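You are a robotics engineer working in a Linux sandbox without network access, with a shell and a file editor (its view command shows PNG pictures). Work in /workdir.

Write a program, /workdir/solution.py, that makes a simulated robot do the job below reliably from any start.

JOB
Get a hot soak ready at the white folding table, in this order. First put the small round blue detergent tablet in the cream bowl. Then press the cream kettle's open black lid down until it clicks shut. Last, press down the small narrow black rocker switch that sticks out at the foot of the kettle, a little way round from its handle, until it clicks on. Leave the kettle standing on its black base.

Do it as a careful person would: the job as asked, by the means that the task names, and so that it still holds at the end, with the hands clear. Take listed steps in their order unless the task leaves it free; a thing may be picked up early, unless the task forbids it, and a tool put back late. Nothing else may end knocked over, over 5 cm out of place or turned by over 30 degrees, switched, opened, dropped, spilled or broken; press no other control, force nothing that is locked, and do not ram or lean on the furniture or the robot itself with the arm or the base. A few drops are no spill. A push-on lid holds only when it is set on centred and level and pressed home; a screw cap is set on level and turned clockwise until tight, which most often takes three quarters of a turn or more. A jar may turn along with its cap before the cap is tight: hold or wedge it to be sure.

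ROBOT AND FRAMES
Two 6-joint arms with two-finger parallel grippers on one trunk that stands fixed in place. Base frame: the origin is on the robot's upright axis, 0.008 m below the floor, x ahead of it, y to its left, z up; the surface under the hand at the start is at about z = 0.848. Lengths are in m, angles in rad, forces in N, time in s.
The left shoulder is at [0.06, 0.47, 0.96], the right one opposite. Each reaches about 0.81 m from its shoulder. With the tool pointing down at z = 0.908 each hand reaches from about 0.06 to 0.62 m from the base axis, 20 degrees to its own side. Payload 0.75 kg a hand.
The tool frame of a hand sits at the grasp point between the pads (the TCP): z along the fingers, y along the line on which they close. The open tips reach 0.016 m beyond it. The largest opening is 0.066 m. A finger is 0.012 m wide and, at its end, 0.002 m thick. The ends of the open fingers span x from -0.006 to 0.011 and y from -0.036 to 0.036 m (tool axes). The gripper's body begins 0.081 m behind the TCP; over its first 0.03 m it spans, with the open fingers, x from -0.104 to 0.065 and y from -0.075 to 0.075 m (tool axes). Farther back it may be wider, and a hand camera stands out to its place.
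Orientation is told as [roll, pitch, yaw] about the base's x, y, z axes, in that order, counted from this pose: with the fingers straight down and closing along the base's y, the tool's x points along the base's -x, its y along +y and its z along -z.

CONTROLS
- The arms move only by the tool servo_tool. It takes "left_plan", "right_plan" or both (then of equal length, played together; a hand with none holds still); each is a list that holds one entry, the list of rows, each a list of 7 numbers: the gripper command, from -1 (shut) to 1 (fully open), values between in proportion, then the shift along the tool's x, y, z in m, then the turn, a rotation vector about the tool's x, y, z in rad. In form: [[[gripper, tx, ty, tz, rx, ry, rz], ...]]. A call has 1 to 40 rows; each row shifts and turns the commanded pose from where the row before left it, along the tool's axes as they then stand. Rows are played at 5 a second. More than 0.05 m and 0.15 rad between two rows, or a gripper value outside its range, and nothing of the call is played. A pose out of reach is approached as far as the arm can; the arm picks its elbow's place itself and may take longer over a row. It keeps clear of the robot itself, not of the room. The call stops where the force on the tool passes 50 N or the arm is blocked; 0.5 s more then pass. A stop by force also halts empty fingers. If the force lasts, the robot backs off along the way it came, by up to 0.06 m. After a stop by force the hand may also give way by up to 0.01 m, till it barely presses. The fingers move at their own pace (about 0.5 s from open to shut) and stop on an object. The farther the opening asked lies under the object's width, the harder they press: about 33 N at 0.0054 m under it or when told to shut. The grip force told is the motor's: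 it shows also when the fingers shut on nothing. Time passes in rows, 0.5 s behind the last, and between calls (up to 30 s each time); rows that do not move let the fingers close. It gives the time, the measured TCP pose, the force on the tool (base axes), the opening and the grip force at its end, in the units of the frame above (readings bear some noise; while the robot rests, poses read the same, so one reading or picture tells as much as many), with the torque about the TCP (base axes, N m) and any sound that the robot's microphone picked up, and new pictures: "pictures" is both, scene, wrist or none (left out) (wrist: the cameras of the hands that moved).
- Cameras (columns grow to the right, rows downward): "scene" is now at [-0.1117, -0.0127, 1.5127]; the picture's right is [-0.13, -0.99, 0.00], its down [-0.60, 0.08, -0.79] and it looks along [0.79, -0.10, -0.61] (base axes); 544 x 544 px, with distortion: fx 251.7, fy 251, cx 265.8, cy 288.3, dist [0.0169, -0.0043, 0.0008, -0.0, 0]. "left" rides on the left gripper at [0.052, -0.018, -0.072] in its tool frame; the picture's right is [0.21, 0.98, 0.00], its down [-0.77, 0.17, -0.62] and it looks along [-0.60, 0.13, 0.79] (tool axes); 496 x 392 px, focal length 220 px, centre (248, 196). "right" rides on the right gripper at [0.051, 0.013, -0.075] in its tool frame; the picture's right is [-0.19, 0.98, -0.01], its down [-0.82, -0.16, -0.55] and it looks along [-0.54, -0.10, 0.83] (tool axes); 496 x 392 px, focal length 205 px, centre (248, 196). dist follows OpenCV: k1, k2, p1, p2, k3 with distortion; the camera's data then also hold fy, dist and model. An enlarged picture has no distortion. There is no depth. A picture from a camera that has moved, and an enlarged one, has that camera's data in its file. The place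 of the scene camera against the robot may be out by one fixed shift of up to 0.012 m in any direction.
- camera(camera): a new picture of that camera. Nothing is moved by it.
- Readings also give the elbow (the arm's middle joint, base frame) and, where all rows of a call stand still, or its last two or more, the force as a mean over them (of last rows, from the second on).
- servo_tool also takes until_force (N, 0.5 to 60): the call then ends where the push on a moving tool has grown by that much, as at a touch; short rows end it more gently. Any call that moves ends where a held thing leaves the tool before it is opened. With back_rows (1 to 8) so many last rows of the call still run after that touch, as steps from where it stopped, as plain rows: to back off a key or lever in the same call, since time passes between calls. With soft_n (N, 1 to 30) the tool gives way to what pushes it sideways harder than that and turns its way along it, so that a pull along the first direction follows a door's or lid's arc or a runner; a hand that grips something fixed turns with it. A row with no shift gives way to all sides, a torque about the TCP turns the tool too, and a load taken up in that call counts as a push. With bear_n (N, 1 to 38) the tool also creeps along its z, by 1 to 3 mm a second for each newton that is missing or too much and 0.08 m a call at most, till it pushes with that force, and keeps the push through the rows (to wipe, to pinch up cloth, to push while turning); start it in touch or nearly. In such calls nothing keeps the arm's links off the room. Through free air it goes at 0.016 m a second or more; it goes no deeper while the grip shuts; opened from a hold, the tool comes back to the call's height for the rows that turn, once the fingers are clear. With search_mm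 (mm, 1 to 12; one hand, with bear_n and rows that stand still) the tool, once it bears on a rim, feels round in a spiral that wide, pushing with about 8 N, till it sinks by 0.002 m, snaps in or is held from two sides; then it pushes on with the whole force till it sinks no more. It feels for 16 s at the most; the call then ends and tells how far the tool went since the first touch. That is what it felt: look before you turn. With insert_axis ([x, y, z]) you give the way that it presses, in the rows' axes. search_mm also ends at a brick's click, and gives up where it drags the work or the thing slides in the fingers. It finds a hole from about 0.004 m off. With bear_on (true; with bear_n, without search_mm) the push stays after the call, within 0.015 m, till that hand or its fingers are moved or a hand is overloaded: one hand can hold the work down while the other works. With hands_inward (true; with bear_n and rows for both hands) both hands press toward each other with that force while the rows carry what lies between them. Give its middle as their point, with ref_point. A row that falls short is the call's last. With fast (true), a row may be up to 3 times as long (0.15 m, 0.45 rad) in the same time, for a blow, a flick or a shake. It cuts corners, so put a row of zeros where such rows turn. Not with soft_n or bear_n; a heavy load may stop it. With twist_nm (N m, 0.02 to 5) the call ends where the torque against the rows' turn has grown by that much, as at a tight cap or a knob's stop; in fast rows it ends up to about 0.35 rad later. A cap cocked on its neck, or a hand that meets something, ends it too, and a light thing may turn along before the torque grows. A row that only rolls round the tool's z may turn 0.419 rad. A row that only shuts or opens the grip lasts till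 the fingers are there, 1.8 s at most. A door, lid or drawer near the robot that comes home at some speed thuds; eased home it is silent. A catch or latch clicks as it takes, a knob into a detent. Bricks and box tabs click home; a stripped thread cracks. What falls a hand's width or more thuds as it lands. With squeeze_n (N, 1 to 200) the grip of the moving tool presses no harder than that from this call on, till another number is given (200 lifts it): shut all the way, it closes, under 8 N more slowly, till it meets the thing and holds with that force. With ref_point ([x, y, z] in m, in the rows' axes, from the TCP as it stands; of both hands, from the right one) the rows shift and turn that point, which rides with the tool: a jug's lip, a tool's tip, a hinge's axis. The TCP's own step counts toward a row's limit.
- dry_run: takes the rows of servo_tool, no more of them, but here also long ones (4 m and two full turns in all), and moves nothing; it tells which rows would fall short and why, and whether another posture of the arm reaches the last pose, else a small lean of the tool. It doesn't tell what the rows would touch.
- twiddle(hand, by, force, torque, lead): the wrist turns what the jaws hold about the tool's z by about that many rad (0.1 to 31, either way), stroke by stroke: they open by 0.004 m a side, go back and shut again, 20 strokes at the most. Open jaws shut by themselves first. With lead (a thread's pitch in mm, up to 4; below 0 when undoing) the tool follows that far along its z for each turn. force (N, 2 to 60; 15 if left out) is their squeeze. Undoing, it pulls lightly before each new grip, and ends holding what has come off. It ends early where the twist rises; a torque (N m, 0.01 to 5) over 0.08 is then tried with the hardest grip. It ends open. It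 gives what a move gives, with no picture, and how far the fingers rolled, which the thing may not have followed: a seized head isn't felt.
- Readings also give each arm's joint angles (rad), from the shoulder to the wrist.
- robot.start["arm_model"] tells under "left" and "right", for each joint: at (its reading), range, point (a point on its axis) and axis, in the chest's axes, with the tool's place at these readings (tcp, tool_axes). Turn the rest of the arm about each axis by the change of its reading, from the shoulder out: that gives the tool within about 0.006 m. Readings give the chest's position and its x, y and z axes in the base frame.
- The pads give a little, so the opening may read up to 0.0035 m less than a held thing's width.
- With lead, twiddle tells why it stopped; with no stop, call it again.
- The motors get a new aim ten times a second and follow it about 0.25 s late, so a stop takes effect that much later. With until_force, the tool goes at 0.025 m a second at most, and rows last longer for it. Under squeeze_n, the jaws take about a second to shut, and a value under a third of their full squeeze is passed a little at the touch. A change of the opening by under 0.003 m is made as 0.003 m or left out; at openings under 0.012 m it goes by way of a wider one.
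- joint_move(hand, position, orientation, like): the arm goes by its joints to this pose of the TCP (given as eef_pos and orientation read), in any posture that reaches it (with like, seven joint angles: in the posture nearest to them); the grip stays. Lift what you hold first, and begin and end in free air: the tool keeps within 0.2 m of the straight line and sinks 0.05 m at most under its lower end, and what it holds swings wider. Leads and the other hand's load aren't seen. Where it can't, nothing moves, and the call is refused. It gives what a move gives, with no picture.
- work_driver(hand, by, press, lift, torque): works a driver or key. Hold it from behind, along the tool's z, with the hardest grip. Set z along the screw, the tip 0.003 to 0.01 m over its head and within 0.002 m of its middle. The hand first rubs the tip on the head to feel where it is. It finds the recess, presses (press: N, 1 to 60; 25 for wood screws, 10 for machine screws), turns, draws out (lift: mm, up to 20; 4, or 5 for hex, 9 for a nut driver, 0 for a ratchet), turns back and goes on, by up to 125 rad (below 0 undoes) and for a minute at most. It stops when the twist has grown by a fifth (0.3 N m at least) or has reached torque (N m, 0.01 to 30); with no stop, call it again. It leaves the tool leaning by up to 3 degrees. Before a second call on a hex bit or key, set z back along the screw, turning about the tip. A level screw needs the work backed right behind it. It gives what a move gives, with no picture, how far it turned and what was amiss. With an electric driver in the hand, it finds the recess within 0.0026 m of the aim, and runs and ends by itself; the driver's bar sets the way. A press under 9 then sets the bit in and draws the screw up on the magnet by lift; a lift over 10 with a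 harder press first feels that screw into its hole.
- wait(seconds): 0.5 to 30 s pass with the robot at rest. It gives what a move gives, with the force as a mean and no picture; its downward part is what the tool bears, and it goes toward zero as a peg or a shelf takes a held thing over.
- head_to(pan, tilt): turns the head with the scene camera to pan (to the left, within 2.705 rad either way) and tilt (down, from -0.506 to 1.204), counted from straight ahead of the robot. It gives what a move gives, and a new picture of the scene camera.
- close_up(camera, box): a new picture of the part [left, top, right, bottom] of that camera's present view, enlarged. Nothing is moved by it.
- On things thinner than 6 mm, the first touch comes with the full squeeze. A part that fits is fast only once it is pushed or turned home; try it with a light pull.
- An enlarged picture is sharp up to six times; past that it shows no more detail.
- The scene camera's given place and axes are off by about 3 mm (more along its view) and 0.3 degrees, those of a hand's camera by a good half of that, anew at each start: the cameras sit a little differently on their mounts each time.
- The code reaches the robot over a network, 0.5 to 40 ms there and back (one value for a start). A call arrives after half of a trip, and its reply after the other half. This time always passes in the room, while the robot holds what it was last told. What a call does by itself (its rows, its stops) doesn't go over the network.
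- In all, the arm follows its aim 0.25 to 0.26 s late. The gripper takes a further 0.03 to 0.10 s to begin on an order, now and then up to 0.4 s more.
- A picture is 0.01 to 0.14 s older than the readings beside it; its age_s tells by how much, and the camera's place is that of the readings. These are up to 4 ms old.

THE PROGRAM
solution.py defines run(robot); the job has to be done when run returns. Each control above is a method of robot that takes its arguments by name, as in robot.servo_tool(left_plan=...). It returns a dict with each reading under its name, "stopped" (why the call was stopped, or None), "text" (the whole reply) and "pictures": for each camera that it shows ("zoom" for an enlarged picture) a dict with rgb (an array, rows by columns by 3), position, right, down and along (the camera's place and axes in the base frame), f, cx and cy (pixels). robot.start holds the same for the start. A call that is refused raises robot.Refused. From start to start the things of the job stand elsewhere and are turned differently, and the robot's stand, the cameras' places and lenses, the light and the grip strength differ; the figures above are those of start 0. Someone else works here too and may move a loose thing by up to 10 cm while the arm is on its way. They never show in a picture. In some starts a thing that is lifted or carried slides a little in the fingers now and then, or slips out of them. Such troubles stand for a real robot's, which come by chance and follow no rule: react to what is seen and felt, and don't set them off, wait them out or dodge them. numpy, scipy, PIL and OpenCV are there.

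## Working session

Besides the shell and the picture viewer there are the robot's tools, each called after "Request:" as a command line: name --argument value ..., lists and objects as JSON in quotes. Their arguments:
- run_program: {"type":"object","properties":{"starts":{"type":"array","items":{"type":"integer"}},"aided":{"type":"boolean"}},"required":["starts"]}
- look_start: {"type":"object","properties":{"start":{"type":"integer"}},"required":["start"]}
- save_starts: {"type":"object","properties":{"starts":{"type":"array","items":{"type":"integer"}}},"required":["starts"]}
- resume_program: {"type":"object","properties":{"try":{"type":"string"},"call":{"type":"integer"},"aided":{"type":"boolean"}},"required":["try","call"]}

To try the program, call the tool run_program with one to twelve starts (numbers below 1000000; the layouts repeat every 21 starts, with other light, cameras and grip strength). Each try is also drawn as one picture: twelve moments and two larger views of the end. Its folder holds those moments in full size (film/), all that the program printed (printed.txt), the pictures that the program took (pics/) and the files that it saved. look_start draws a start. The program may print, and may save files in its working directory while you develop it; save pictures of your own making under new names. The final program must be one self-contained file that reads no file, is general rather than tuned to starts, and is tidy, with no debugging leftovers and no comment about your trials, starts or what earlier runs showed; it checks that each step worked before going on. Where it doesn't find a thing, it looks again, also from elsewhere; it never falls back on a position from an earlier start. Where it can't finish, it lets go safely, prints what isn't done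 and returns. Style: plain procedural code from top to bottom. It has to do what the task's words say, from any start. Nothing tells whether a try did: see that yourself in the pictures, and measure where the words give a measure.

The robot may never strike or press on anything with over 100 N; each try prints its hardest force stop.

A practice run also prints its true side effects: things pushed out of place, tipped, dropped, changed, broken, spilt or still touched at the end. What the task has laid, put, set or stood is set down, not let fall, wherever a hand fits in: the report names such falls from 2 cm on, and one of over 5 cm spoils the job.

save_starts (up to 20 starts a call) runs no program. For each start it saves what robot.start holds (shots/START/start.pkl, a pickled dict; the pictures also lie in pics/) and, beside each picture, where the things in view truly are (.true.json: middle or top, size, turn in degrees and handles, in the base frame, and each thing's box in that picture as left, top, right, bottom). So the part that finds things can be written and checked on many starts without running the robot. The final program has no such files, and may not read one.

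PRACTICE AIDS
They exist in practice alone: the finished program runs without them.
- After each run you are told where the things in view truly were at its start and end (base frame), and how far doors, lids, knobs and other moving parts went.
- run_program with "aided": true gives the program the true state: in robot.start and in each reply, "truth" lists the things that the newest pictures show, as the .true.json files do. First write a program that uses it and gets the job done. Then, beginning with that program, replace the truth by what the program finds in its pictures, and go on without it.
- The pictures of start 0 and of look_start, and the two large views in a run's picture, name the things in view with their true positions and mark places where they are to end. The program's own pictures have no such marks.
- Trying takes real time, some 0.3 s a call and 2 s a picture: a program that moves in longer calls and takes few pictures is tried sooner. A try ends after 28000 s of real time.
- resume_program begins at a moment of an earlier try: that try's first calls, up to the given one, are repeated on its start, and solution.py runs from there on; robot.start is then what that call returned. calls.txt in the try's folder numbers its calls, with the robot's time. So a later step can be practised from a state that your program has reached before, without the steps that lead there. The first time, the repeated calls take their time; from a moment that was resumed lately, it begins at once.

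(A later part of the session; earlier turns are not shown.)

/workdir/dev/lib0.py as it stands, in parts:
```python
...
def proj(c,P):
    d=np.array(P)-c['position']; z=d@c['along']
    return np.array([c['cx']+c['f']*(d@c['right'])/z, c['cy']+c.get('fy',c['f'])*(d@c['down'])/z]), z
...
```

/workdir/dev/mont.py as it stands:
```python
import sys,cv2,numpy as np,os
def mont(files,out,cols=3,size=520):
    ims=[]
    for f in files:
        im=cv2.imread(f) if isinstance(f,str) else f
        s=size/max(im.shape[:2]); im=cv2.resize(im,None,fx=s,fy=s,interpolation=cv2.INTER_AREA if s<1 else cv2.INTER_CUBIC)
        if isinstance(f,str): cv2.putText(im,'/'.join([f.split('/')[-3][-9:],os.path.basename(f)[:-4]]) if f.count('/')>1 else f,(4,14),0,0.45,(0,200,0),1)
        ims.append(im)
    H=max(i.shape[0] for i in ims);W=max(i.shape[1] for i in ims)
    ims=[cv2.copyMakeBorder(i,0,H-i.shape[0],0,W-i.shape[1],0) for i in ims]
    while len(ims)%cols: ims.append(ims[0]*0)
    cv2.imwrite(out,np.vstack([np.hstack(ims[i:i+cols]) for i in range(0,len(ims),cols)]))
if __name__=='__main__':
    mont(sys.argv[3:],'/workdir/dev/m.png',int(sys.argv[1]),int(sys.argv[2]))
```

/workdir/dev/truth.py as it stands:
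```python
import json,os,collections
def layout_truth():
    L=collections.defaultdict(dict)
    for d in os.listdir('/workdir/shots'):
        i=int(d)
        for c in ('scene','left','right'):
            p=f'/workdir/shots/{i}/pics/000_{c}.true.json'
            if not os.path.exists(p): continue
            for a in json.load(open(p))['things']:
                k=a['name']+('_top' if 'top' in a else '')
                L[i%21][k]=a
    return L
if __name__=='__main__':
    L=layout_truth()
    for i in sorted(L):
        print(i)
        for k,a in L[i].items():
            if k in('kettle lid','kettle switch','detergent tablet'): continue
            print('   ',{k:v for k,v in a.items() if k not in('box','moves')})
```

View /workdir/dev/m.png

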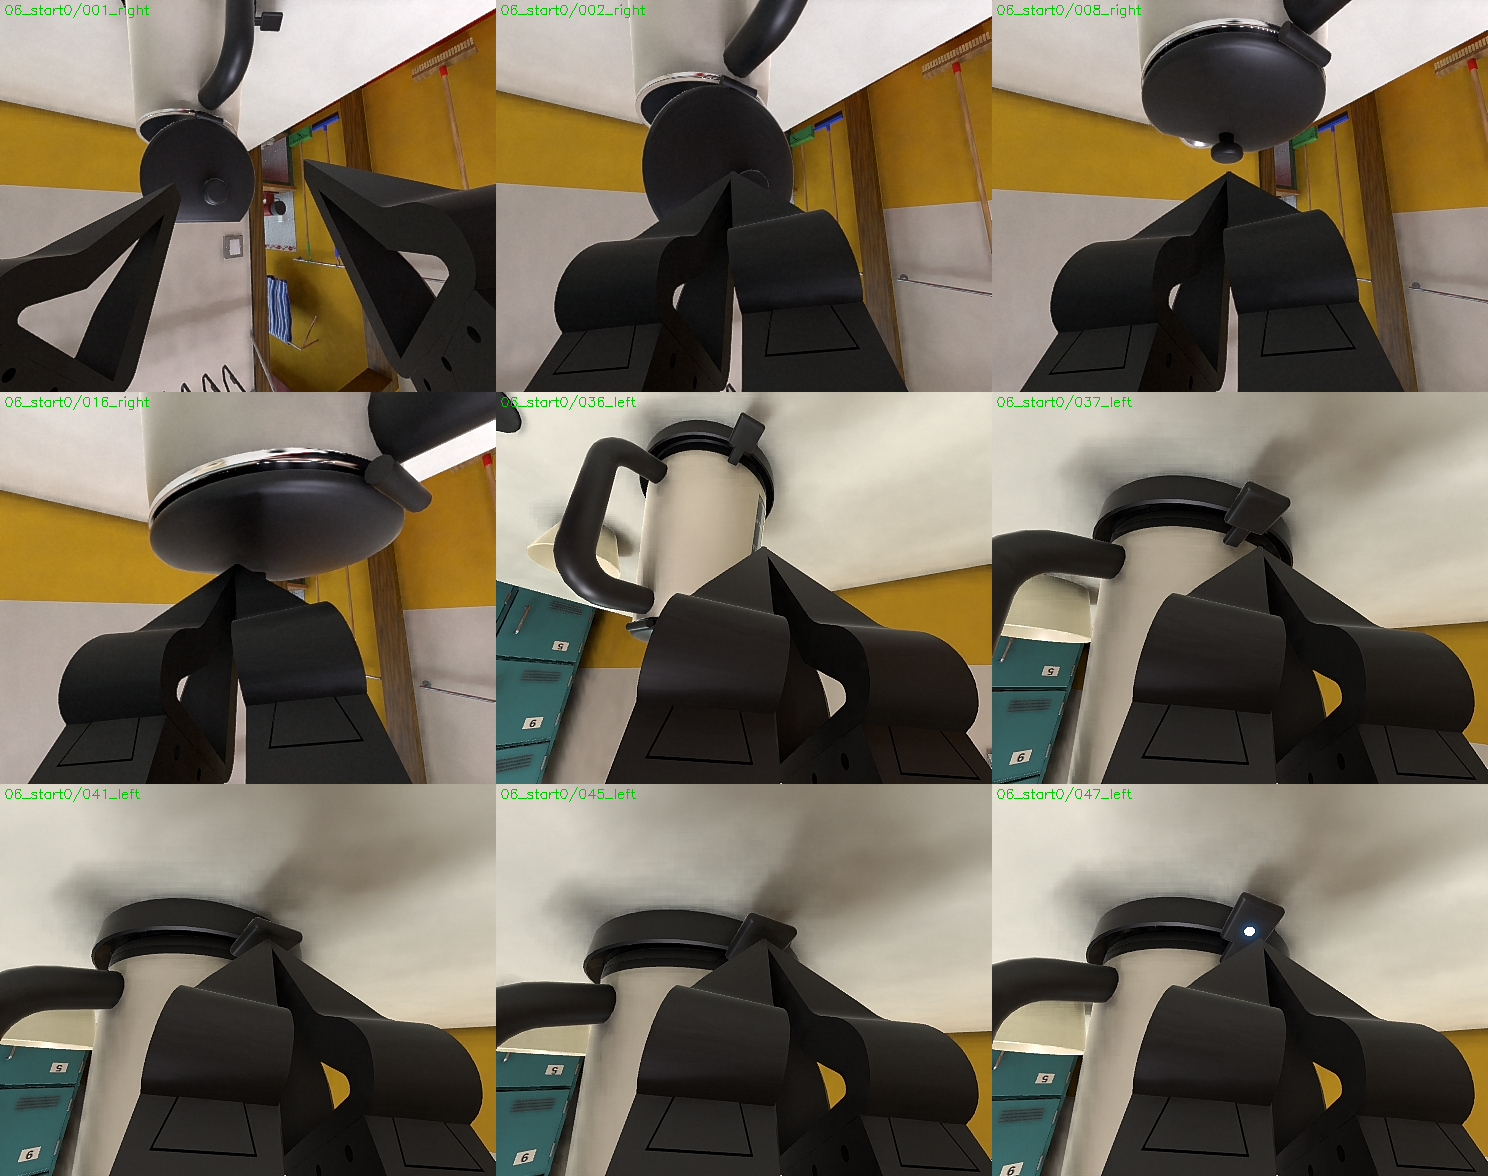

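```bash
cd /workdir; cat > dev/col.py <<'E'
import pickle, os, numpy as np, cv2, sys
sys.path.insert(0,'dev')
from lib0 import proj
from truth import layout_truth
from mont import mont
L=layout_truth()
for i in sorted(L):
    t=L[i]; z=t['detergent tablet']['foot_top_z'][0]; lp=np.array(t['kettle lid']['pivot']); sp=np.array(t['kettle switch']['pivot']); sh=np.array(t['kettle switch']['handles'][0])
    print(i,z,np.round([(lp[2]-z)/0.218,(lp[2]-sp[2])/0.179,np.linalg.norm((lp-sh)[:2])/0.1022,(sh[2]-z)/0.043],3),end=' | ')
ims=[]
for i in [0,2,3,4,6,7,9,15,16,20,21,22,23,32,35,36]:
    s=pickle.load(open(f'shots/{i}/start.pkl','rb')); c=s['pictures']['scene']
    im=cv2.GaussianBlur(c['rgb'].astype(np.float32),(0,0),0.8)+4
    u=np.array([proj(c,[x,y,0.84])[0] for x in np.linspace(.35,.7,20) for y in np.linspace(-.5,.1,20)]).astype(int)
    w=np.median(im[u[:,1],u[:,0]],0); l=np.log(im/w)
    ye=(l[...,0]+l[...,1])/2-l[...,2]
    cu=proj(c,[0.55,-0.15,0.9])[0].astype(int)
    v=np.clip(ye*900+60,0,255).astype(np.uint8)[cu[1]-65:cu[1]+65,cu[0]-100:cu[0]+100]
    v=cv2.cvtColor(v,cv2.COLOR_GRAY2BGR); cv2.putText(v,f'{i} {w.astype(int)}',(2,125),0,0.35,(0,255,0)); ims.append(v)
mont(ims,'dev/m.png',4,380)
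E
python3 dev/col.py
```

```text
0 0.848 [1.    1.    0.998 1.   ] | 1 0.844 [0.977 0.983 0.979 0.953] | 2 0.844 [1.014 1.017 1.012 1.   ] | 3 0.835 [0.913 0.916 0.923 0.907] | 4 0.845 [0.995 0.994 0.998 1.   ] | 5 0.831 [0.936 0.939 0.941 0.93 ] | 6 0.841 [1.005 1.006 1.009 1.   ] | 7 0.834 [1.005 1.006 1.001 1.   ] | 8 0.846 [1.055 1.056 1.06  1.047] | 9 0.838 [1.    1.006 1.007 0.977] | 10 0.848 [0.995 1.    0.998 0.977] | 11 0.83 [1.023 1.022 1.026 1.023] | 12 0.832 [1.05  1.056 1.057 1.023] | 13 0.833 [1.009 1.011 1.018 1.   ] | 14 0.843 [1.005 1.011 1.009 0.977] | 15 0.847 [1.05  1.05  1.049 1.047] | 16 0.843 [0.991 0.994 0.998 0.977] | 17 0.841 [0.945 0.95  0.949 0.93 ] | 18 0.848 [1.005 1.006 1.008 1.   ] | 19 0.85 [1.06  1.061 1.067 1.047] | 20 0.849 [0.931 0.933 0.936 0.907] | 
```

View /workdir/dev/m.png

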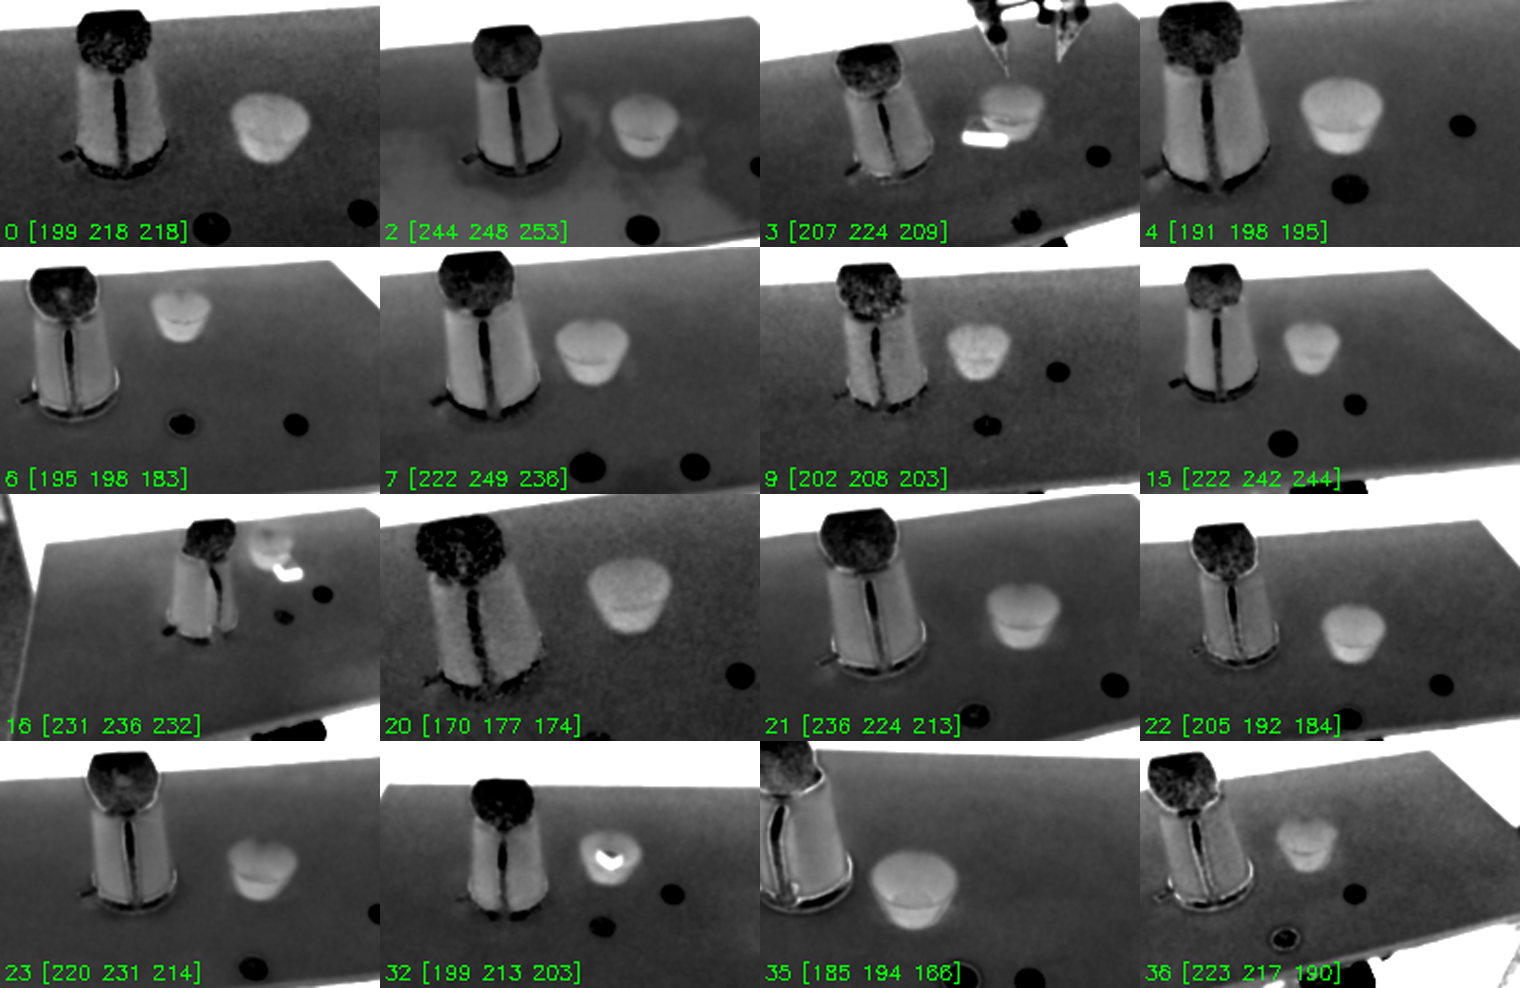

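```bash
cd /workdir; cat > dev/vis.py <<'E'
import cv2
import numpy as np
from scipy.ndimage import map_coordinates
from scipy.optimize import least_squares
from scipy.spatial.transform import Rotation

UP = np.array([0.0, 0.0, 1.0])
FINGERS_DOWN = np.diag([-1.0, 1.0, -1.0])

def turn(axes, angles):
    return Rotation.from_euler(axes, angles).as_matrix()

def project(view, points):
    offset = np.asarray(points) - view["position"]
    depth = np.maximum(offset @ view["along"], 0.005)
    x, y = offset @ view["right"] / depth, offset @ view["down"] / depth
    k1, k2, p1, p2, k3 = view.get("dist", np.zeros(5))
    r2 = np.minimum(x * x + y * y, 4.0)
    radial = 1 + r2 * (k1 + r2 * (k2 + r2 * k3))
    u = x * radial + 2 * p1 * x * y + p2 * (r2 + 2 * x * x)
    v = y * radial + 2 * p2 * x * y + p1 * (r2 + 2 * y * y)
    return np.stack([view["cx"] + view["f"] * u, view["cy"] + view.get("fy", view["f"]) * v], -1) - 0.5

def sample(image, pixels):
    return map_coordinates(image, [pixels[..., 1], pixels[..., 0]], order=1, mode="nearest")

def ring(radius, height, count=48):
    a = np.linspace(0, 2 * np.pi, count, endpoint=False)
    return np.column_stack([radius * np.cos(a), radius * np.sin(a), np.full(count, height)])

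def box(xs, ys, zs):
    return np.array([[x, y, z] for x in xs for y in ys for z in zs])
E
cat > dev/cal.py <<'E'
import sys,pickle; sys.path.insert(0,'dev')
from vis import *
from mont import mont
np.set_printoptions(precision=4,suppress=True,linewidth=200)
LOG=pickle.load(open('runs/006_start0/log.pkl','rb'))
import json
def load(p):
    v={k:(np.array(x) if isinstance(x,list) else x) for k,x in json.load(open(p+'.json')).items()}; v['rgb']=cv2.imread(p+'.png')[:,:,::-1].copy(); return v
names='rb hb rb2 r0 r1 rl cut dome p0 p1 pw pz0 pz1 lz'.split()
shape0=np.array([.091,.0235,.091,.079,.061,.06,.041,.014,.098,.128,.012,.035,.043,0.0])
def parts(sh,ang):
    rb,hb,rb2,r0,r1,rl,cut,dome,p0,p1,pw,pz0,pz1,lz=sh
    base=np.vstack([ring(rb,0),ring(rb2,hb)])
    body=np.vstack([ring(r0,.027),ring(r1,.213)])
    lid=np.vstack([ring(rl,lz),ring(rl*.9,lz+dome*.44),ring(rl*.7,lz+dome*.71),ring(rl*.35,lz+dome*.94)]); lid[:,0]=np.minimum(lid[:,0],cut)+.062
    lid=lid@turn('y',-ang).T+[-.062,0,.218]
    pad=box((p0,p1),(-pw,pw),(pz0,pz1))@turn('z',np.radians(120)).T
    return [p+[.557,-.016,.848] for p in (base,pad,lid,body)]
A='runs/005_start0/pics/';B='runs/006_start0/pics/'
V=[(load(A+'001_zoom'),81.8),(load(B+'035_zoom'),0),(load(B+'036_left'),0),(load(B+'037_left'),0),(load(B+'001_right'),81.8),(load(B+'008_right'),2.8)]
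if __name__=='__main__':
  ims=[]
  for v,a in V:
    im=v['rgb'][:,:,::-1].copy()
    for p in parts(shape0,np.radians(a)):
        cv2.polylines(im,[(cv2.convexHull(project(v,p).astype(np.float32))*16).astype(np.int32)],True,(0,0,255),1,cv2.LINE_AA,4)
    ims.append(im)
  mont(ims,'dev/m.png',3,520)
E
python3 dev/cal.py
```

```text
(no output)
```

View /workdir/dev/m.png

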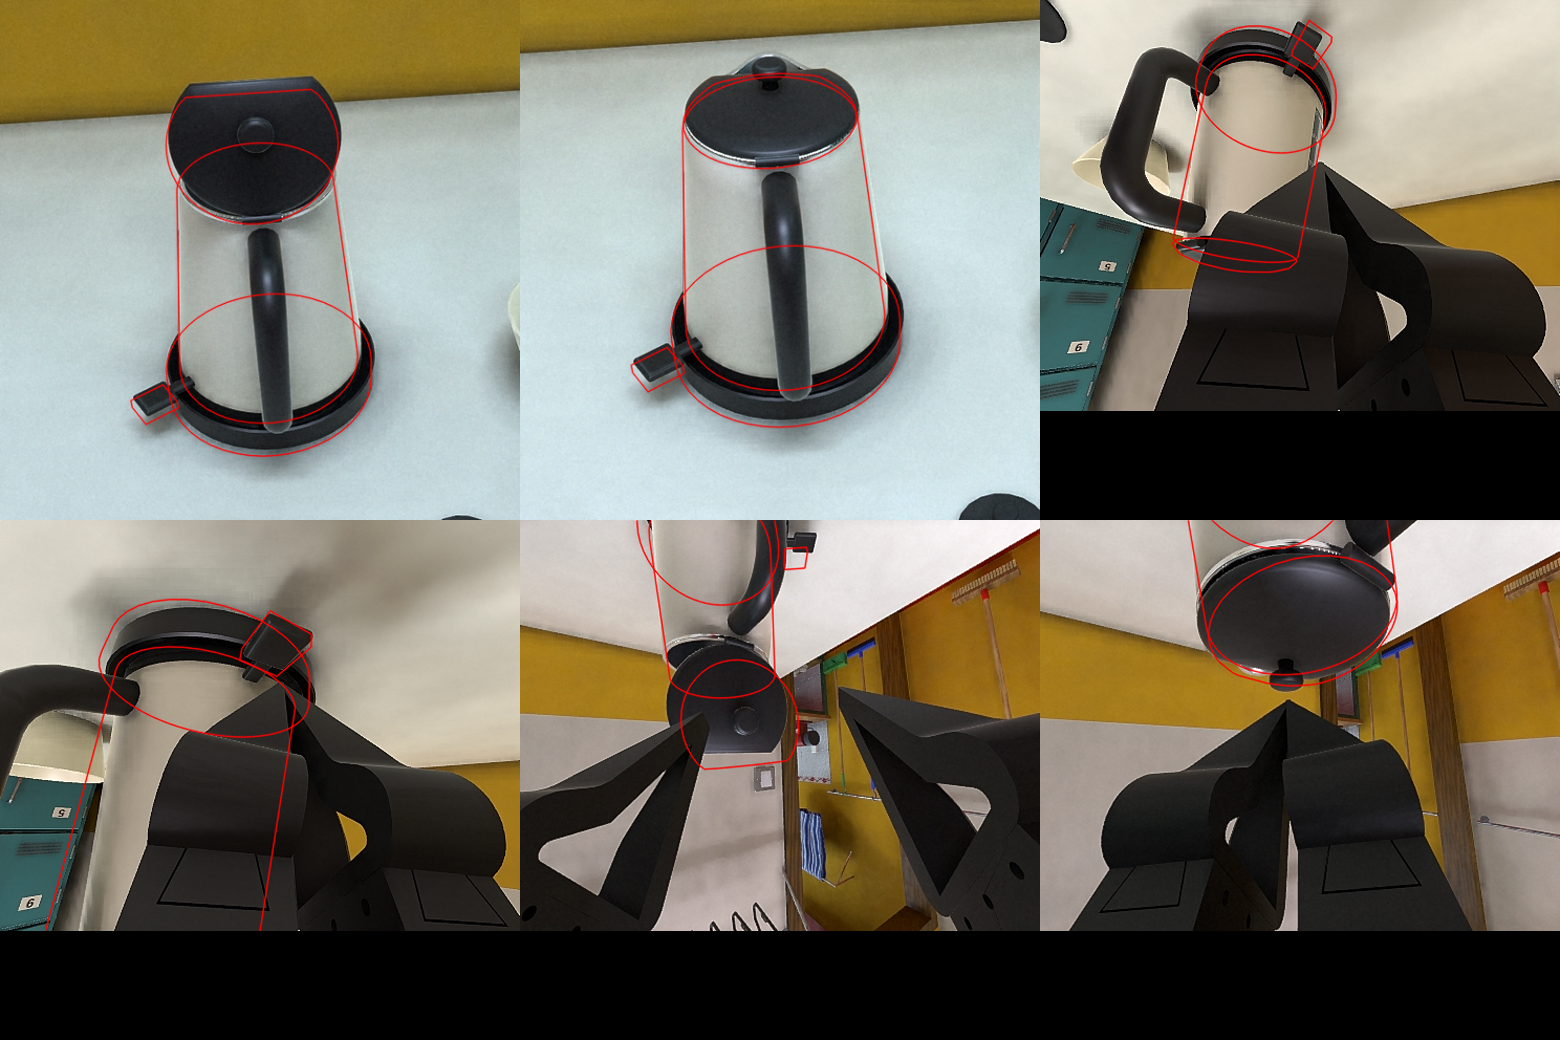

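```bash
cd /workdir; cat > dev/cal2.py <<'E'
import sys,pickle; sys.path.insert(0,'dev')
from cal import *
names='rb hb rb2 r0 zb rl cut dome p0 p1 pw pz0 pz1 lz hr hx0 hz0 hx1 hz1 hx2 hz2 hx3 hz3 lo'.split()
shape0=np.array([.088,.0235,.091,.079,.027,.06,.041,.014,.098,.128,.011,.035,.043,0.0,.011,-.09,.05,-.134,.085,-.124,.175,-.085,.203,.06])
sig=np.full(len(shape0),.004); sig[[1,2,3,11,12]]=.0004; sig[15:23]=.02; sig[[15,18,20,21]]=1e-4; sig[-1]=.001
ball=np.vstack([ring(np.cos(a),np.sin(a),12) for a in np.radians([-90,-60,-30,0,30,60,90])])
def parts(sh,ang):
    rb,hb,rb2,r0,zb,rl,cut,dome,p0,p1,pw,pz0,pz1,lz,hr,*h,lo=sh
    base=np.vstack([ring(rb,0),ring(rb2,hb)])
    body=np.vstack([ring(r0,zb),ring(.061,.215)])
    lid=np.vstack([ring(rl,lz),ring(rl*.9,lz+dome*.44),ring(rl*.7,lz+dome*.71),ring(rl*.35,lz+dome*.94)]); lid[:,0]=np.minimum(lid[:,0],cut)+lo
    lid=lid@turn('y',-ang).T+[-.062,0,.218]
    pad=box((p0,p1),(-pw,pw),(pz0,pz1))@turn('z',np.radians(120)).T
    H=[ball*hr+[h[2*i],0,h[2*i+1]] for i in range(4)]
    return [(p+[.557,-.016,.848],t) for p,t in ((base,1),(body,0),(lid,1),(np.vstack(H[1:3]),1),(pad,1))]
def fingers(w):
    return [np.array([[x,s*(w/2+y),z] for x,y,z in [(-.008,-.002,.018),(.013,-.002,.018),(-.008,.005,.018),(.013,.005,.018),(.037,.0,-.042),(.037,.028,-.042),(-.03,-.002,-.042),(-.03,.028,-.042),(.035,.03,-.065),(-.03,.03,-.065),(.035,-.002,-.065),(-.03,-.002,-.065)]]) for s in(1,-1)]
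V=[]
def add(e,c,a):
    v=dict(e['pictures'][c]); v['a']=np.radians(a); v['hand']=c if c in('left','right') else None
    if v['hand']:
        r=e['reading']; v['tcp']=np.array(r[c+'_eef_pos']); R=turn('xyz',r[c+'_orientation'])@FINGERS_DOWN
        v['occ']=[project(v,f@R.T+v['tcp']) for f in fingers(r[c+'_width'])]
    else: v['occ']=[]; v['tcp']=np.array([.55,0,.95])
    g=cv2.GaussianBlur(v['rgb'].max(2).astype(np.float32),(0,0),.8); g/=np.percentile(g,90)
    v['map']=np.clip((.62-g)/.35,0,1); V.append(v)
Z=[e for e in LOG if 'zoom' in e['pictures']]
add({'pictures':{'zoom':load(A+'001_zoom')}},'zoom',81.8); add(Z[4],'zoom',0)
Le=[e for e in LOG if 'left' in e['pictures']][1:]; Re=[e for e in LOG if 'right' in e['pictures']][1:]
for e in Le[:3]: add(e,'left',0)
add(Re[0],'right',81.8);add(Re[1],'right',81.8);add(Re[5],'right',2.8);add(Re[8],'right',2.8)
def moved(v,c):
    R=Rotation.from_rotvec(c[3:]).as_matrix(); w=dict(v)
    w['position']=v['tcp']+R@(v['position']-v['tcp'])+c[:3]
    for k in('right','down','along'): w[k]=R@v[k]
    return w
hull=lambda p:(cv2.convexHull(np.clip(p,-4000,4000).astype(np.float32))*16).astype(np.int32)
n=len(shape0); x=np.r_[shape0,np.zeros(6*len(V))]; x0=x.copy()
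S=np.r_[sig,np.concatenate([[.01]*3+[.05 if v['hand'] else .005]*3 for v in V])]
for reach in (22,18,12,8,5,4,3,3):
    obs=[]
    for k,v in enumerate(V):
        w=moved(v,x[n+6*k:][:6]); P=parts(x[:n],v['a']); pix=project(w,np.vstack([p for p,_ in P]))
        D=np.zeros(v['map'].shape,np.float32); f=0; ab=[]
        for p,t in P:
            q=pix[f:f+len(p)]; cv2.fillConvexPoly(D,hull(q),t,shift=4)
            h=f+cv2.convexHull(q.astype(np.float32),returnPoints=False).ravel(); h=np.append(h,h[0]); f+=len(p)
            cum=np.r_[0,np.cumsum(np.linalg.norm(np.diff(pix[h],axis=0),axis=1))]; at=np.interp(np.arange(0,cum[-1],3),cum,np.arange(len(h)))
            ab.append(np.c_[h[at.astype(int)],h[at.astype(int)+1],at%1])
        for o in v['occ']: cv2.fillConvexPoly(D,hull(o),np.nan,shift=4)
        ab=np.vstack(ab); a,b,t=ab[:,0].astype(int),ab[:,1].astype(int),ab[:,2:]
        u=pix[a]*(1-t)+pix[b]*t; d=pix[b]-pix[a]; nn=d[:,::-1]*[1,-1]/np.linalg.norm(d,axis=1)[:,None]
        st=sample(D,u-2.5*nn)-sample(D,u+2.5*nn); ok=(abs(st)>.9)&(u.min(1)>3)&(u[:,0]<D.shape[1]-3)&(u[:,1]<D.shape[0]-3)
        a,b,t,u,nn=a[ok],b[ok],t[ok],u[ok],(nn*np.sign(st)[:,None])[ok]
        o=np.arange(-reach,reach+.1,.25); L=u[:,None]+o[None,:,None]*nn[:,None]
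        g=sample(v['map'],L-nn[:,None])-sample(v['map'],L+nn[:,None]); j=(g*(1-.3*abs(o)/reach)).argmax(1); ok=g.max(1)>.25
        obs.append((a[ok],b[ok],t[ok],(u+o[j][:,None]*nn)[ok],nn[ok]))
    def res(x):
        out=[(x-x0)/S]
        for k,v in enumerate(V):
            pix=project(moved(v,x[n+6*k:][:6]),np.vstack([p for p,_ in parts(x[:n],v['a'])])); a,b,t,u,nn=obs[k]
            e=((pix[a]*(1-t)+pix[b]*t-u)*nn).sum(1); c=reach/4; out.append(np.sign(e)*c*np.sqrt(np.log1p((e/c)**2))/2)
        return np.concatenate(out)
    x=least_squares(res,x,x_scale=S,max_nfev=8).x
print(dict(zip(names,np.round(x[:n],4).tolist())))
print(x[n:].reshape(-1,6)*[1000,1000,1000,57.3,57.3,57.3])
ims=[]
for k,v in enumerate(V):
    im=v['rgb'][:,:,::-1].copy()
    for p,_ in parts(x[:n],v['a']): cv2.polylines(im,[hull(project(moved(v,x[n+6*k:][:6]),p))],True,(0,0,255),1,cv2.LINE_AA,4)
    for o in v['occ']: cv2.polylines(im,[hull(o)],True,(0,255,0),1,cv2.LINE_AA,4)
    ims.append(im[:392] if k else im[60:490])
mont([ims[i] for i in(0,2,3,5,6,8)],'dev/m.png',3,520)
E
python3 dev/cal2.py
```

```text
{'rb': 0.0908, 'hb': 0.0234, 'rb2': 0.0911, 'r0': 0.0794, 'zb': 0.0328, 'rl': 0.0601, 'cut': 0.044, 'dome': 0.0049, 'p0': 0.0818, 'p1': 0.1267, 'pw': 0.0105, 'pz0': 0.0349, 'pz1': 0.0427, 'lz': 0.0002, 'hr': 0.0111, 'hx0': -0.09, 'hz0': 0.05, 'hx1': -0.1271, 'hz1': 0.085, 'hx2': -0.1224, 'hz2': 0.175, 'hx3': -0.085, 'hz3': 0.203, 'lo': 0.0604}
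[[  2.7897   2.288   -9.7427   0.019   -0.1431   0.0351]
 [  3.2671   2.0789 -10.7307   0.0319  -0.0629  -0.0446]
 [  0.7655  -1.7014  -1.9453   2.5596  -1.9542  -2.1801]
 [ -0.4436  -3.2158   0.1137   2.6466  -1.6101  -3.3868]
 [ -1.784   -4.602   -0.228    2.4234  -1.5325  -2.8291]
 [ -8.0692   8.1383   2.1376  -2.6069  -6.4292   1.6132]
 [ -2.6881   5.6977  10.4233   1.7481  -1.0255   2.974 ]
 [ -7.9781  13.4893   4.4322  -6.4061  -3.5502   0.3293]
 [ -3.5931  12.3118  -1.4988  -3.7586  -5.3305  -0.3008]]
```

View /workdir/dev/m.png

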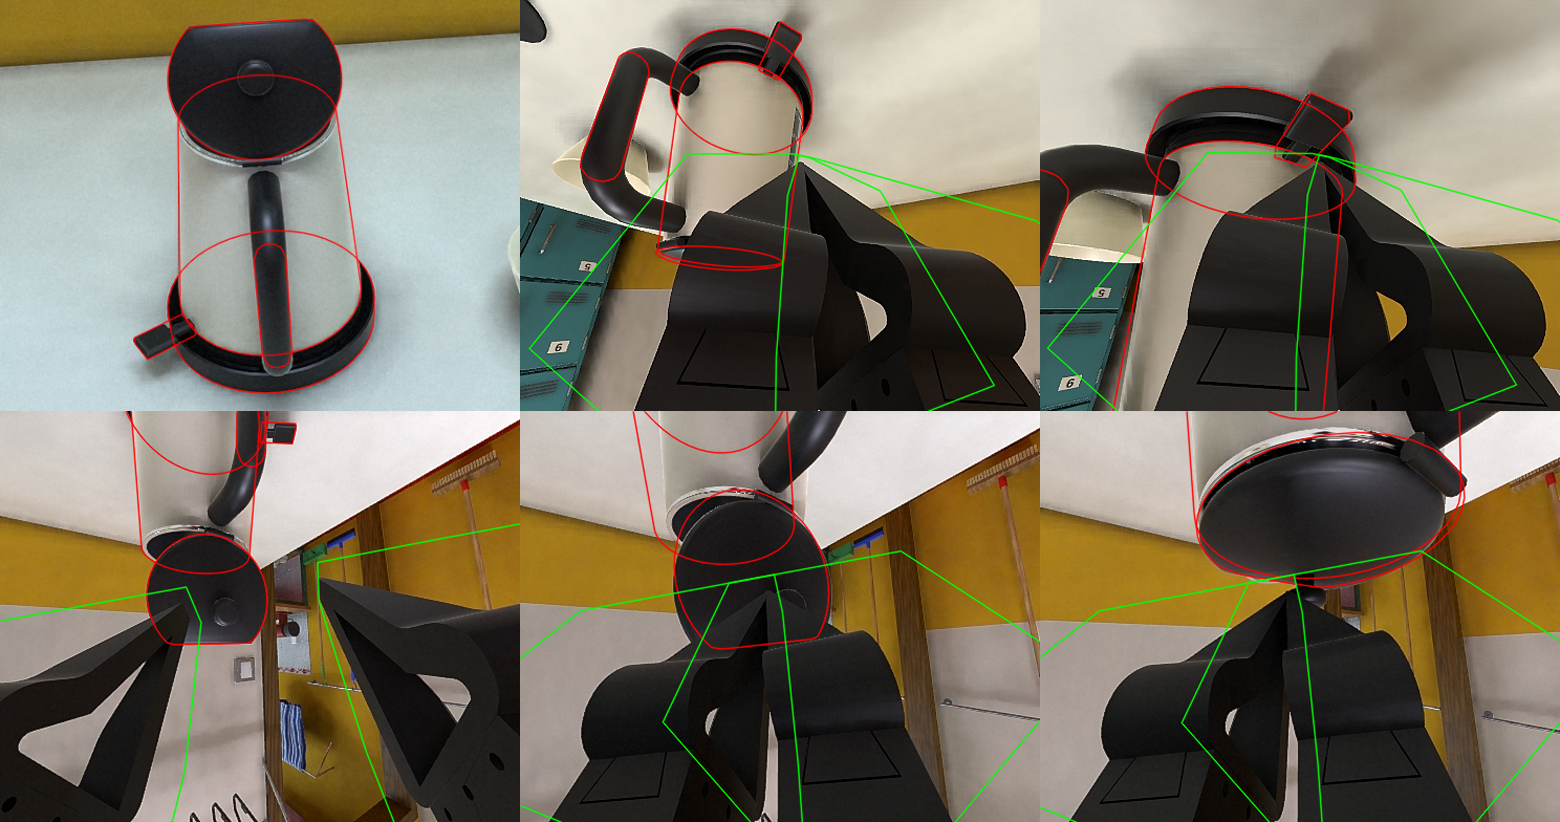

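```bash
cd /workdir; cat > dev/grip.py <<'E'
import sys,pickle,os; sys.path.insert(0,'dev')
from cal import *
C={'left':[],'right':[]}; VS=[]
for i in range(40):
    if i==11: continue
    s=pickle.load(open(f'shots/{i}/start.pkl','rb'))
    for h in C:
        v=dict(s['pictures'][h]); R=turn('xyz',s[h+'_orientation'])@FINGERS_DOWN; p=np.array(s[h+'_eef_pos'])
        v['position']=R.T@(v['position']-p)
        for k in('right','down','along'): v[k]=R.T@v[k]
        C[h].append(np.r_[v['position'],v['along'],v['f'],'dist' in v]); VS.append(v)
for h in C: print(h,np.min(C[h],0),'\n    ',np.max(C[h],0))
E=lambda a,b,c: turn('xyz',[a,b,c])@FINGERS_DOWN
def finger(w):
    return [np.array([[x,s*(w/2+y),z] for x,y,z in F]) for s in(1,-1)]
F=[(-.003,0,.016),(.008,0,.016),(-.003,.003,.016),(.008,.003,.016),(.026,0,-.036),(.026,.016,-.036),(-.024,0,-.036),(-.024,.016,-.036),(.022,.02,-.055),(-.022,.02,-.055),(.022,0,-.055),(-.022,0,-.055)]
ims=[]
Rb=E(0,-1.2,1.3)
for f,p,R,w,cam in [('019',[.252,-.0453,1.24],Rb@turn('z',.7),.033,0),('017',[.252,-.0453,1.24],Rb@turn('z',-.7),.033,0),('015',[.2526,-.0464,1.2408],Rb,0,0)]:
    v=load(A+f+'_zoom'); v['position']=v['position']+[.003,.002,-.010]; im=v['rgb'][:,:,::-1].copy(); im=np.clip(im*1.8,0,255).astype(np.uint8)
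    R=Rotation.from_rotvec(np.radians(eval(sys.argv[1]))).as_matrix()@R; p=np.array(p)+eval(sys.argv[2])
    for q in finger(w)+[box((-.03,.03),(-.03,.03),(-.081,-.102)),box((-.018,.018),(-.075,.075),(-.081,-.102)),box((.046,.065),(.004,.024),(-.072,-.092))]:
        cv2.polylines(im,[(cv2.convexHull(project(v,q@R.T+p).astype(np.float32))*16).astype(np.int32)],True,(0,0,255),1,cv2.LINE_AA,4)
    ims.append(im[150:435,70:430])
for v in [VS[1],VS[10],VS[23]]:
    im=np.clip(v['rgb'][:,:,::-1]*1.3,0,255).astype(np.uint8)
    for q in finger(.066): cv2.polylines(im,[(cv2.convexHull(project(v,q).astype(np.float32))*16).astype(np.int32)],True,(0,0,255),1,cv2.LINE_AA,4)
    ims.append(im)
mont(ims,'dev/m.png',3,520)
E
python3 dev/grip.py "[-5,-4,0]" "[-.003,.003,0]"
```

```text
left [  0.0442  -0.0193  -0.0743  -0.6357   0.0918   0.7518 204.       0.    ] 
     [  0.0581  -0.0063  -0.0678  -0.491    0.2142   0.8493 256.7      0.    ]
right [  0.0422   0.0064  -0.0759  -0.646   -0.2212   0.7485 204.2      0.    ] 
     [  0.054    0.0173  -0.0693  -0.4979  -0.0835   0.8466 258.5      0.    ]
```

View /workdir/dev/m.png

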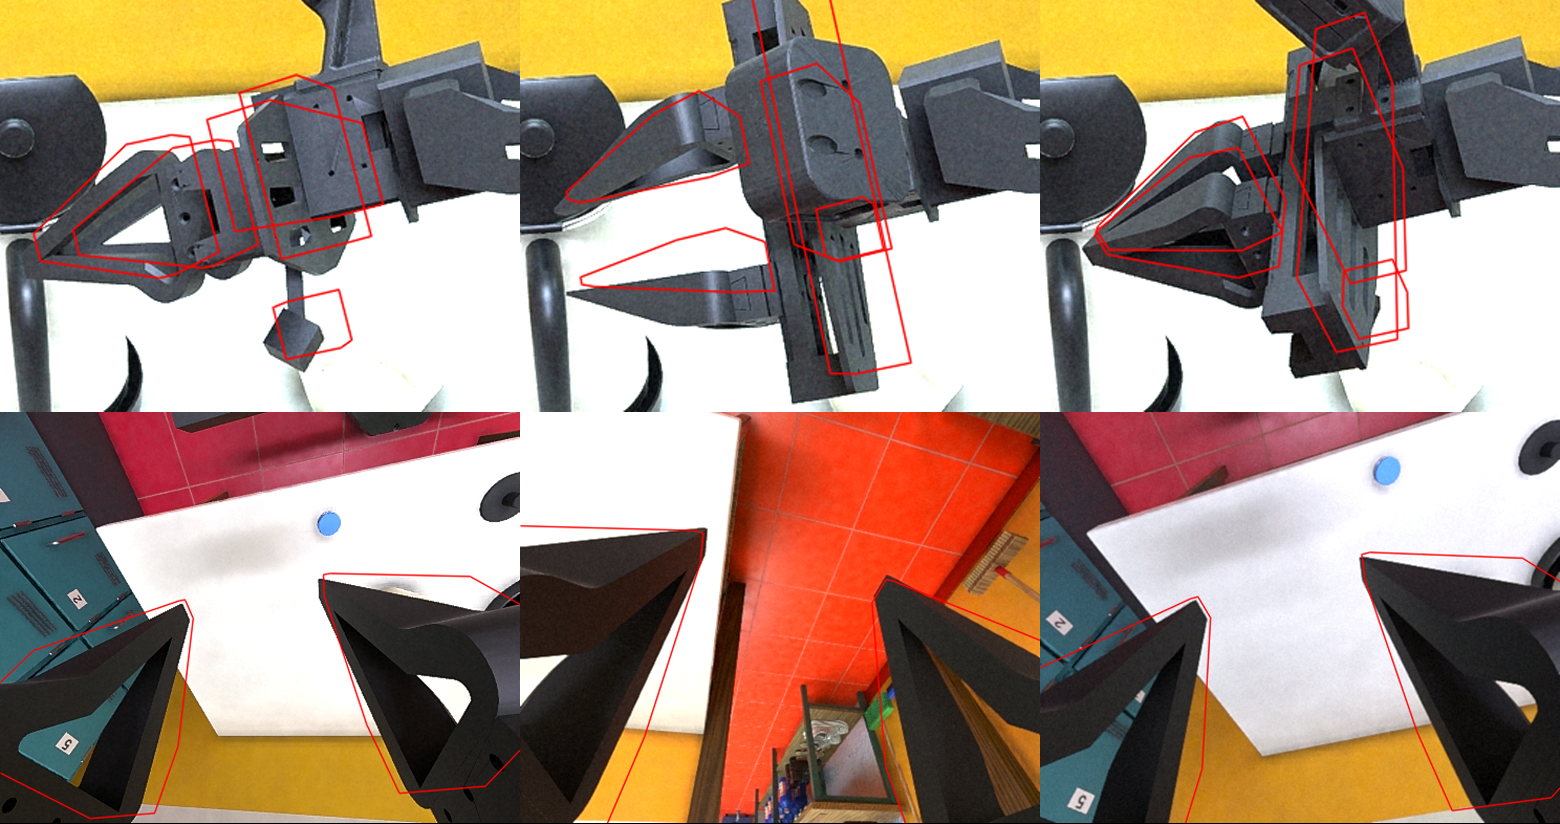

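```bash
cd /workdir; cat > dev/jt.py <<'E'
import sys,pickle; sys.path.insert(0,'dev')
from vis import *
np.set_printoptions(precision=1,suppress=True,linewidth=200)
LOG=pickle.load(open('runs/006_start0/log.pkl','rb'))
AM=LOG[0]['reading']['arm_model']
def fk(h,q):
    m=AM[h]; p=np.array(m['tcp']); R=np.array(m['tool_axes']).T
    for j in reversed(range(7)):
        if j==2: continue
        a=np.array(m['axis'][j]); Q=Rotation.from_rotvec(a/np.linalg.norm(a)*(q[j]-m['at'][j])).as_matrix(); c=np.array(m['point'][j])
        p=c+Q@(p-c); R=Q@R
    return p+[0,0,.96],R
prev={}
for e in LOG[1:]:
    if e['tag']=='zoom' or (e['tag'].startswith('press') and e['tag'] not in('press16','press48')): continue
    for h in('left','right'):
        p,R,g=e['cmd'][h]
        if h in prev and np.allclose(prev[h][0],p): continue
        q=np.array(e['reading'][h+'_joint angles'])
        f=lambda x:np.r_[fk(h,x)[0]-p,.2*Rotation.from_matrix(fk(h,x)[1]@R.T).as_rotvec(),x[2]]
        qc=least_squares(f,q).x
        dq=(q-prev[h][1]) if h in prev else q*0
        prev[h]=(p,q)
        print(h[0],e['tag'].ljust(8),'moved',np.delete(dq,2)*1000,'  read-cmd',np.delete(q-qc,2)*1000,e['reading']['time'])
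E
python3 dev/jt.py
```

```text
l          moved [ 0. -0.  0. -0.  0.  0.]   read-cmd [ 0.6 -0.4  1.2 -1.   0.8  1.7] 3.5
r          moved [ 0.  0.  0. -0.  0.  0.]   read-cmd [ 0.3 -7.3 16.7 -7.9  9.8  4.2] 3.5
r          moved [-125.  171. -213.  110.   14. -158.]   read-cmd [ 4.6 -0.2  4.9 -9.8  8.8  2.5] 4.7
r lid82    moved [ -37.   79. -111.   34.   27.  -48.]   read-cmd [  6.1   9.4 -10.5  -9.7  13.6   1.4] 6.3
r lid70    moved [-23.  51. -74.  20.  21. -26.]   read-cmd [  6.7  10.2 -13.2 -10.3  15.2   3.7] 7.4
r lid60    moved [-19.  38. -48.  17.   9. -22.]   read-cmd [  5.7   8.6 -12.1  -8.5  15.6   2.2] 8.7
r lid50    moved [-15.  31. -23.  11.  -7. -18.]   read-cmd [  6.6   4.2   0.9 -10.6   8.6   1.8] 9.9
r lid40    moved [-14.  28. -19.  10.  -7. -12.]   read-cmd [  6.2   3.3   1.5 -11.8  11.3   4.6] 11.0
r lid30    moved [-11.  23.  -7.  11. -19. -14.]   read-cmd [ 6.3  5.3 -4.4 -9.8 12.4  2.6] 12.2
r lid20    moved [ -9.  14.   5.   7. -28. -11.]   read-cmd [  5.7   6.8 -16.9  -9.7  14.6   0.9] 13.4
r lid10    moved [ -7.   3.  35.   5. -40.  -5.]   read-cmd [  4.3   5.3 -16.2  -9.5  13.4   2.3] 14.5
r lid5     moved [  0.   0.  23.   0. -25.   0.]   read-cmd [  6.    5.7 -15.7 -11.   10.4   4.4] 15.5
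r lid0     moved [ -7.  -1.  19.   0. -33.  -3.]   read-cmd [  0.1   6.7 -22.1 -11.9   0.8   2.6] 16.4
r press16  moved [ -1. -28.  63.  -2. -63.  -2.]   read-cmd [ -0.9 -12.4 -27.9 -13.9  -2.2   0.6] 19.4
r press48  moved [  -4.  -37.   96.   -7. -122.   -2.]   read-cmd [ -4.9 -45.7 -44.9 -20.9 -14.9  -1.4] 25.3
r          moved [   5.  122. -377.   11.  365.    5.]   read-cmd [ 0.1  6.3 -2.5 -9.9  0.7  3.6] 26.6
r          moved [-689. -958.  954.   13.  808.    0.]   read-cmd [ 6.9 16.8 -7.3  3.  -3.8  3.6] 30.6
l          moved [ 717.  599. -318.   -8. -794.    5.]   read-cmd [ -0.9   0.9   1.8 -10.   16.6   7.7] 33.9
l          moved [   2.  211.  138.    0. -363.   -2.]   read-cmd [  1.1   1.7  -5.5 -10.    9.    5.7] 35.7
l sw-8     moved [  0.  24.  33.   0. -63.  -2.]   read-cmd [  1.1   0.1  -7.2 -10.    6.4   3.7] 36.5
l sw-5     moved [  0.   2.   9.  -2. -11.   2.]   read-cmd [  1.1  -1.7  -2.5 -12.    3.5   5.7] 37.2
l sw-2     moved [ 0.  4.  1.  0. -7.  0.]   read-cmd [  1.1  -1.6  -5.7 -12.    4.6   5.7] 37.9
l sw1      moved [ 0.  0.  2.  0. -5.  0.]   read-cmd [  1.1  -5.5  -7.8 -12.    7.6   5.7] 38.6
l sw4      moved [  0.   3.   7.   0. -10.   0.]   read-cmd [  1.1  -6.6  -4.7 -12.    5.5   5.7] 39.4
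l sw7      moved [ 0. 11.  0.  0. -7.  0.]   read-cmd [  1.1   0.4  -8.6 -12.    6.5   5.7] 40.1
l          moved [  0. -16. -54.  -2. 116.   0.]   read-cmd [  1.1  40.   10.4 -14.   -6.1   5.7] 41.1
l          moved [-716. -827.  187.   21. 1138.   -3.]   read-cmd [ 4.8 13.4 11.3  7.  -6.   2.6] 44.8
```

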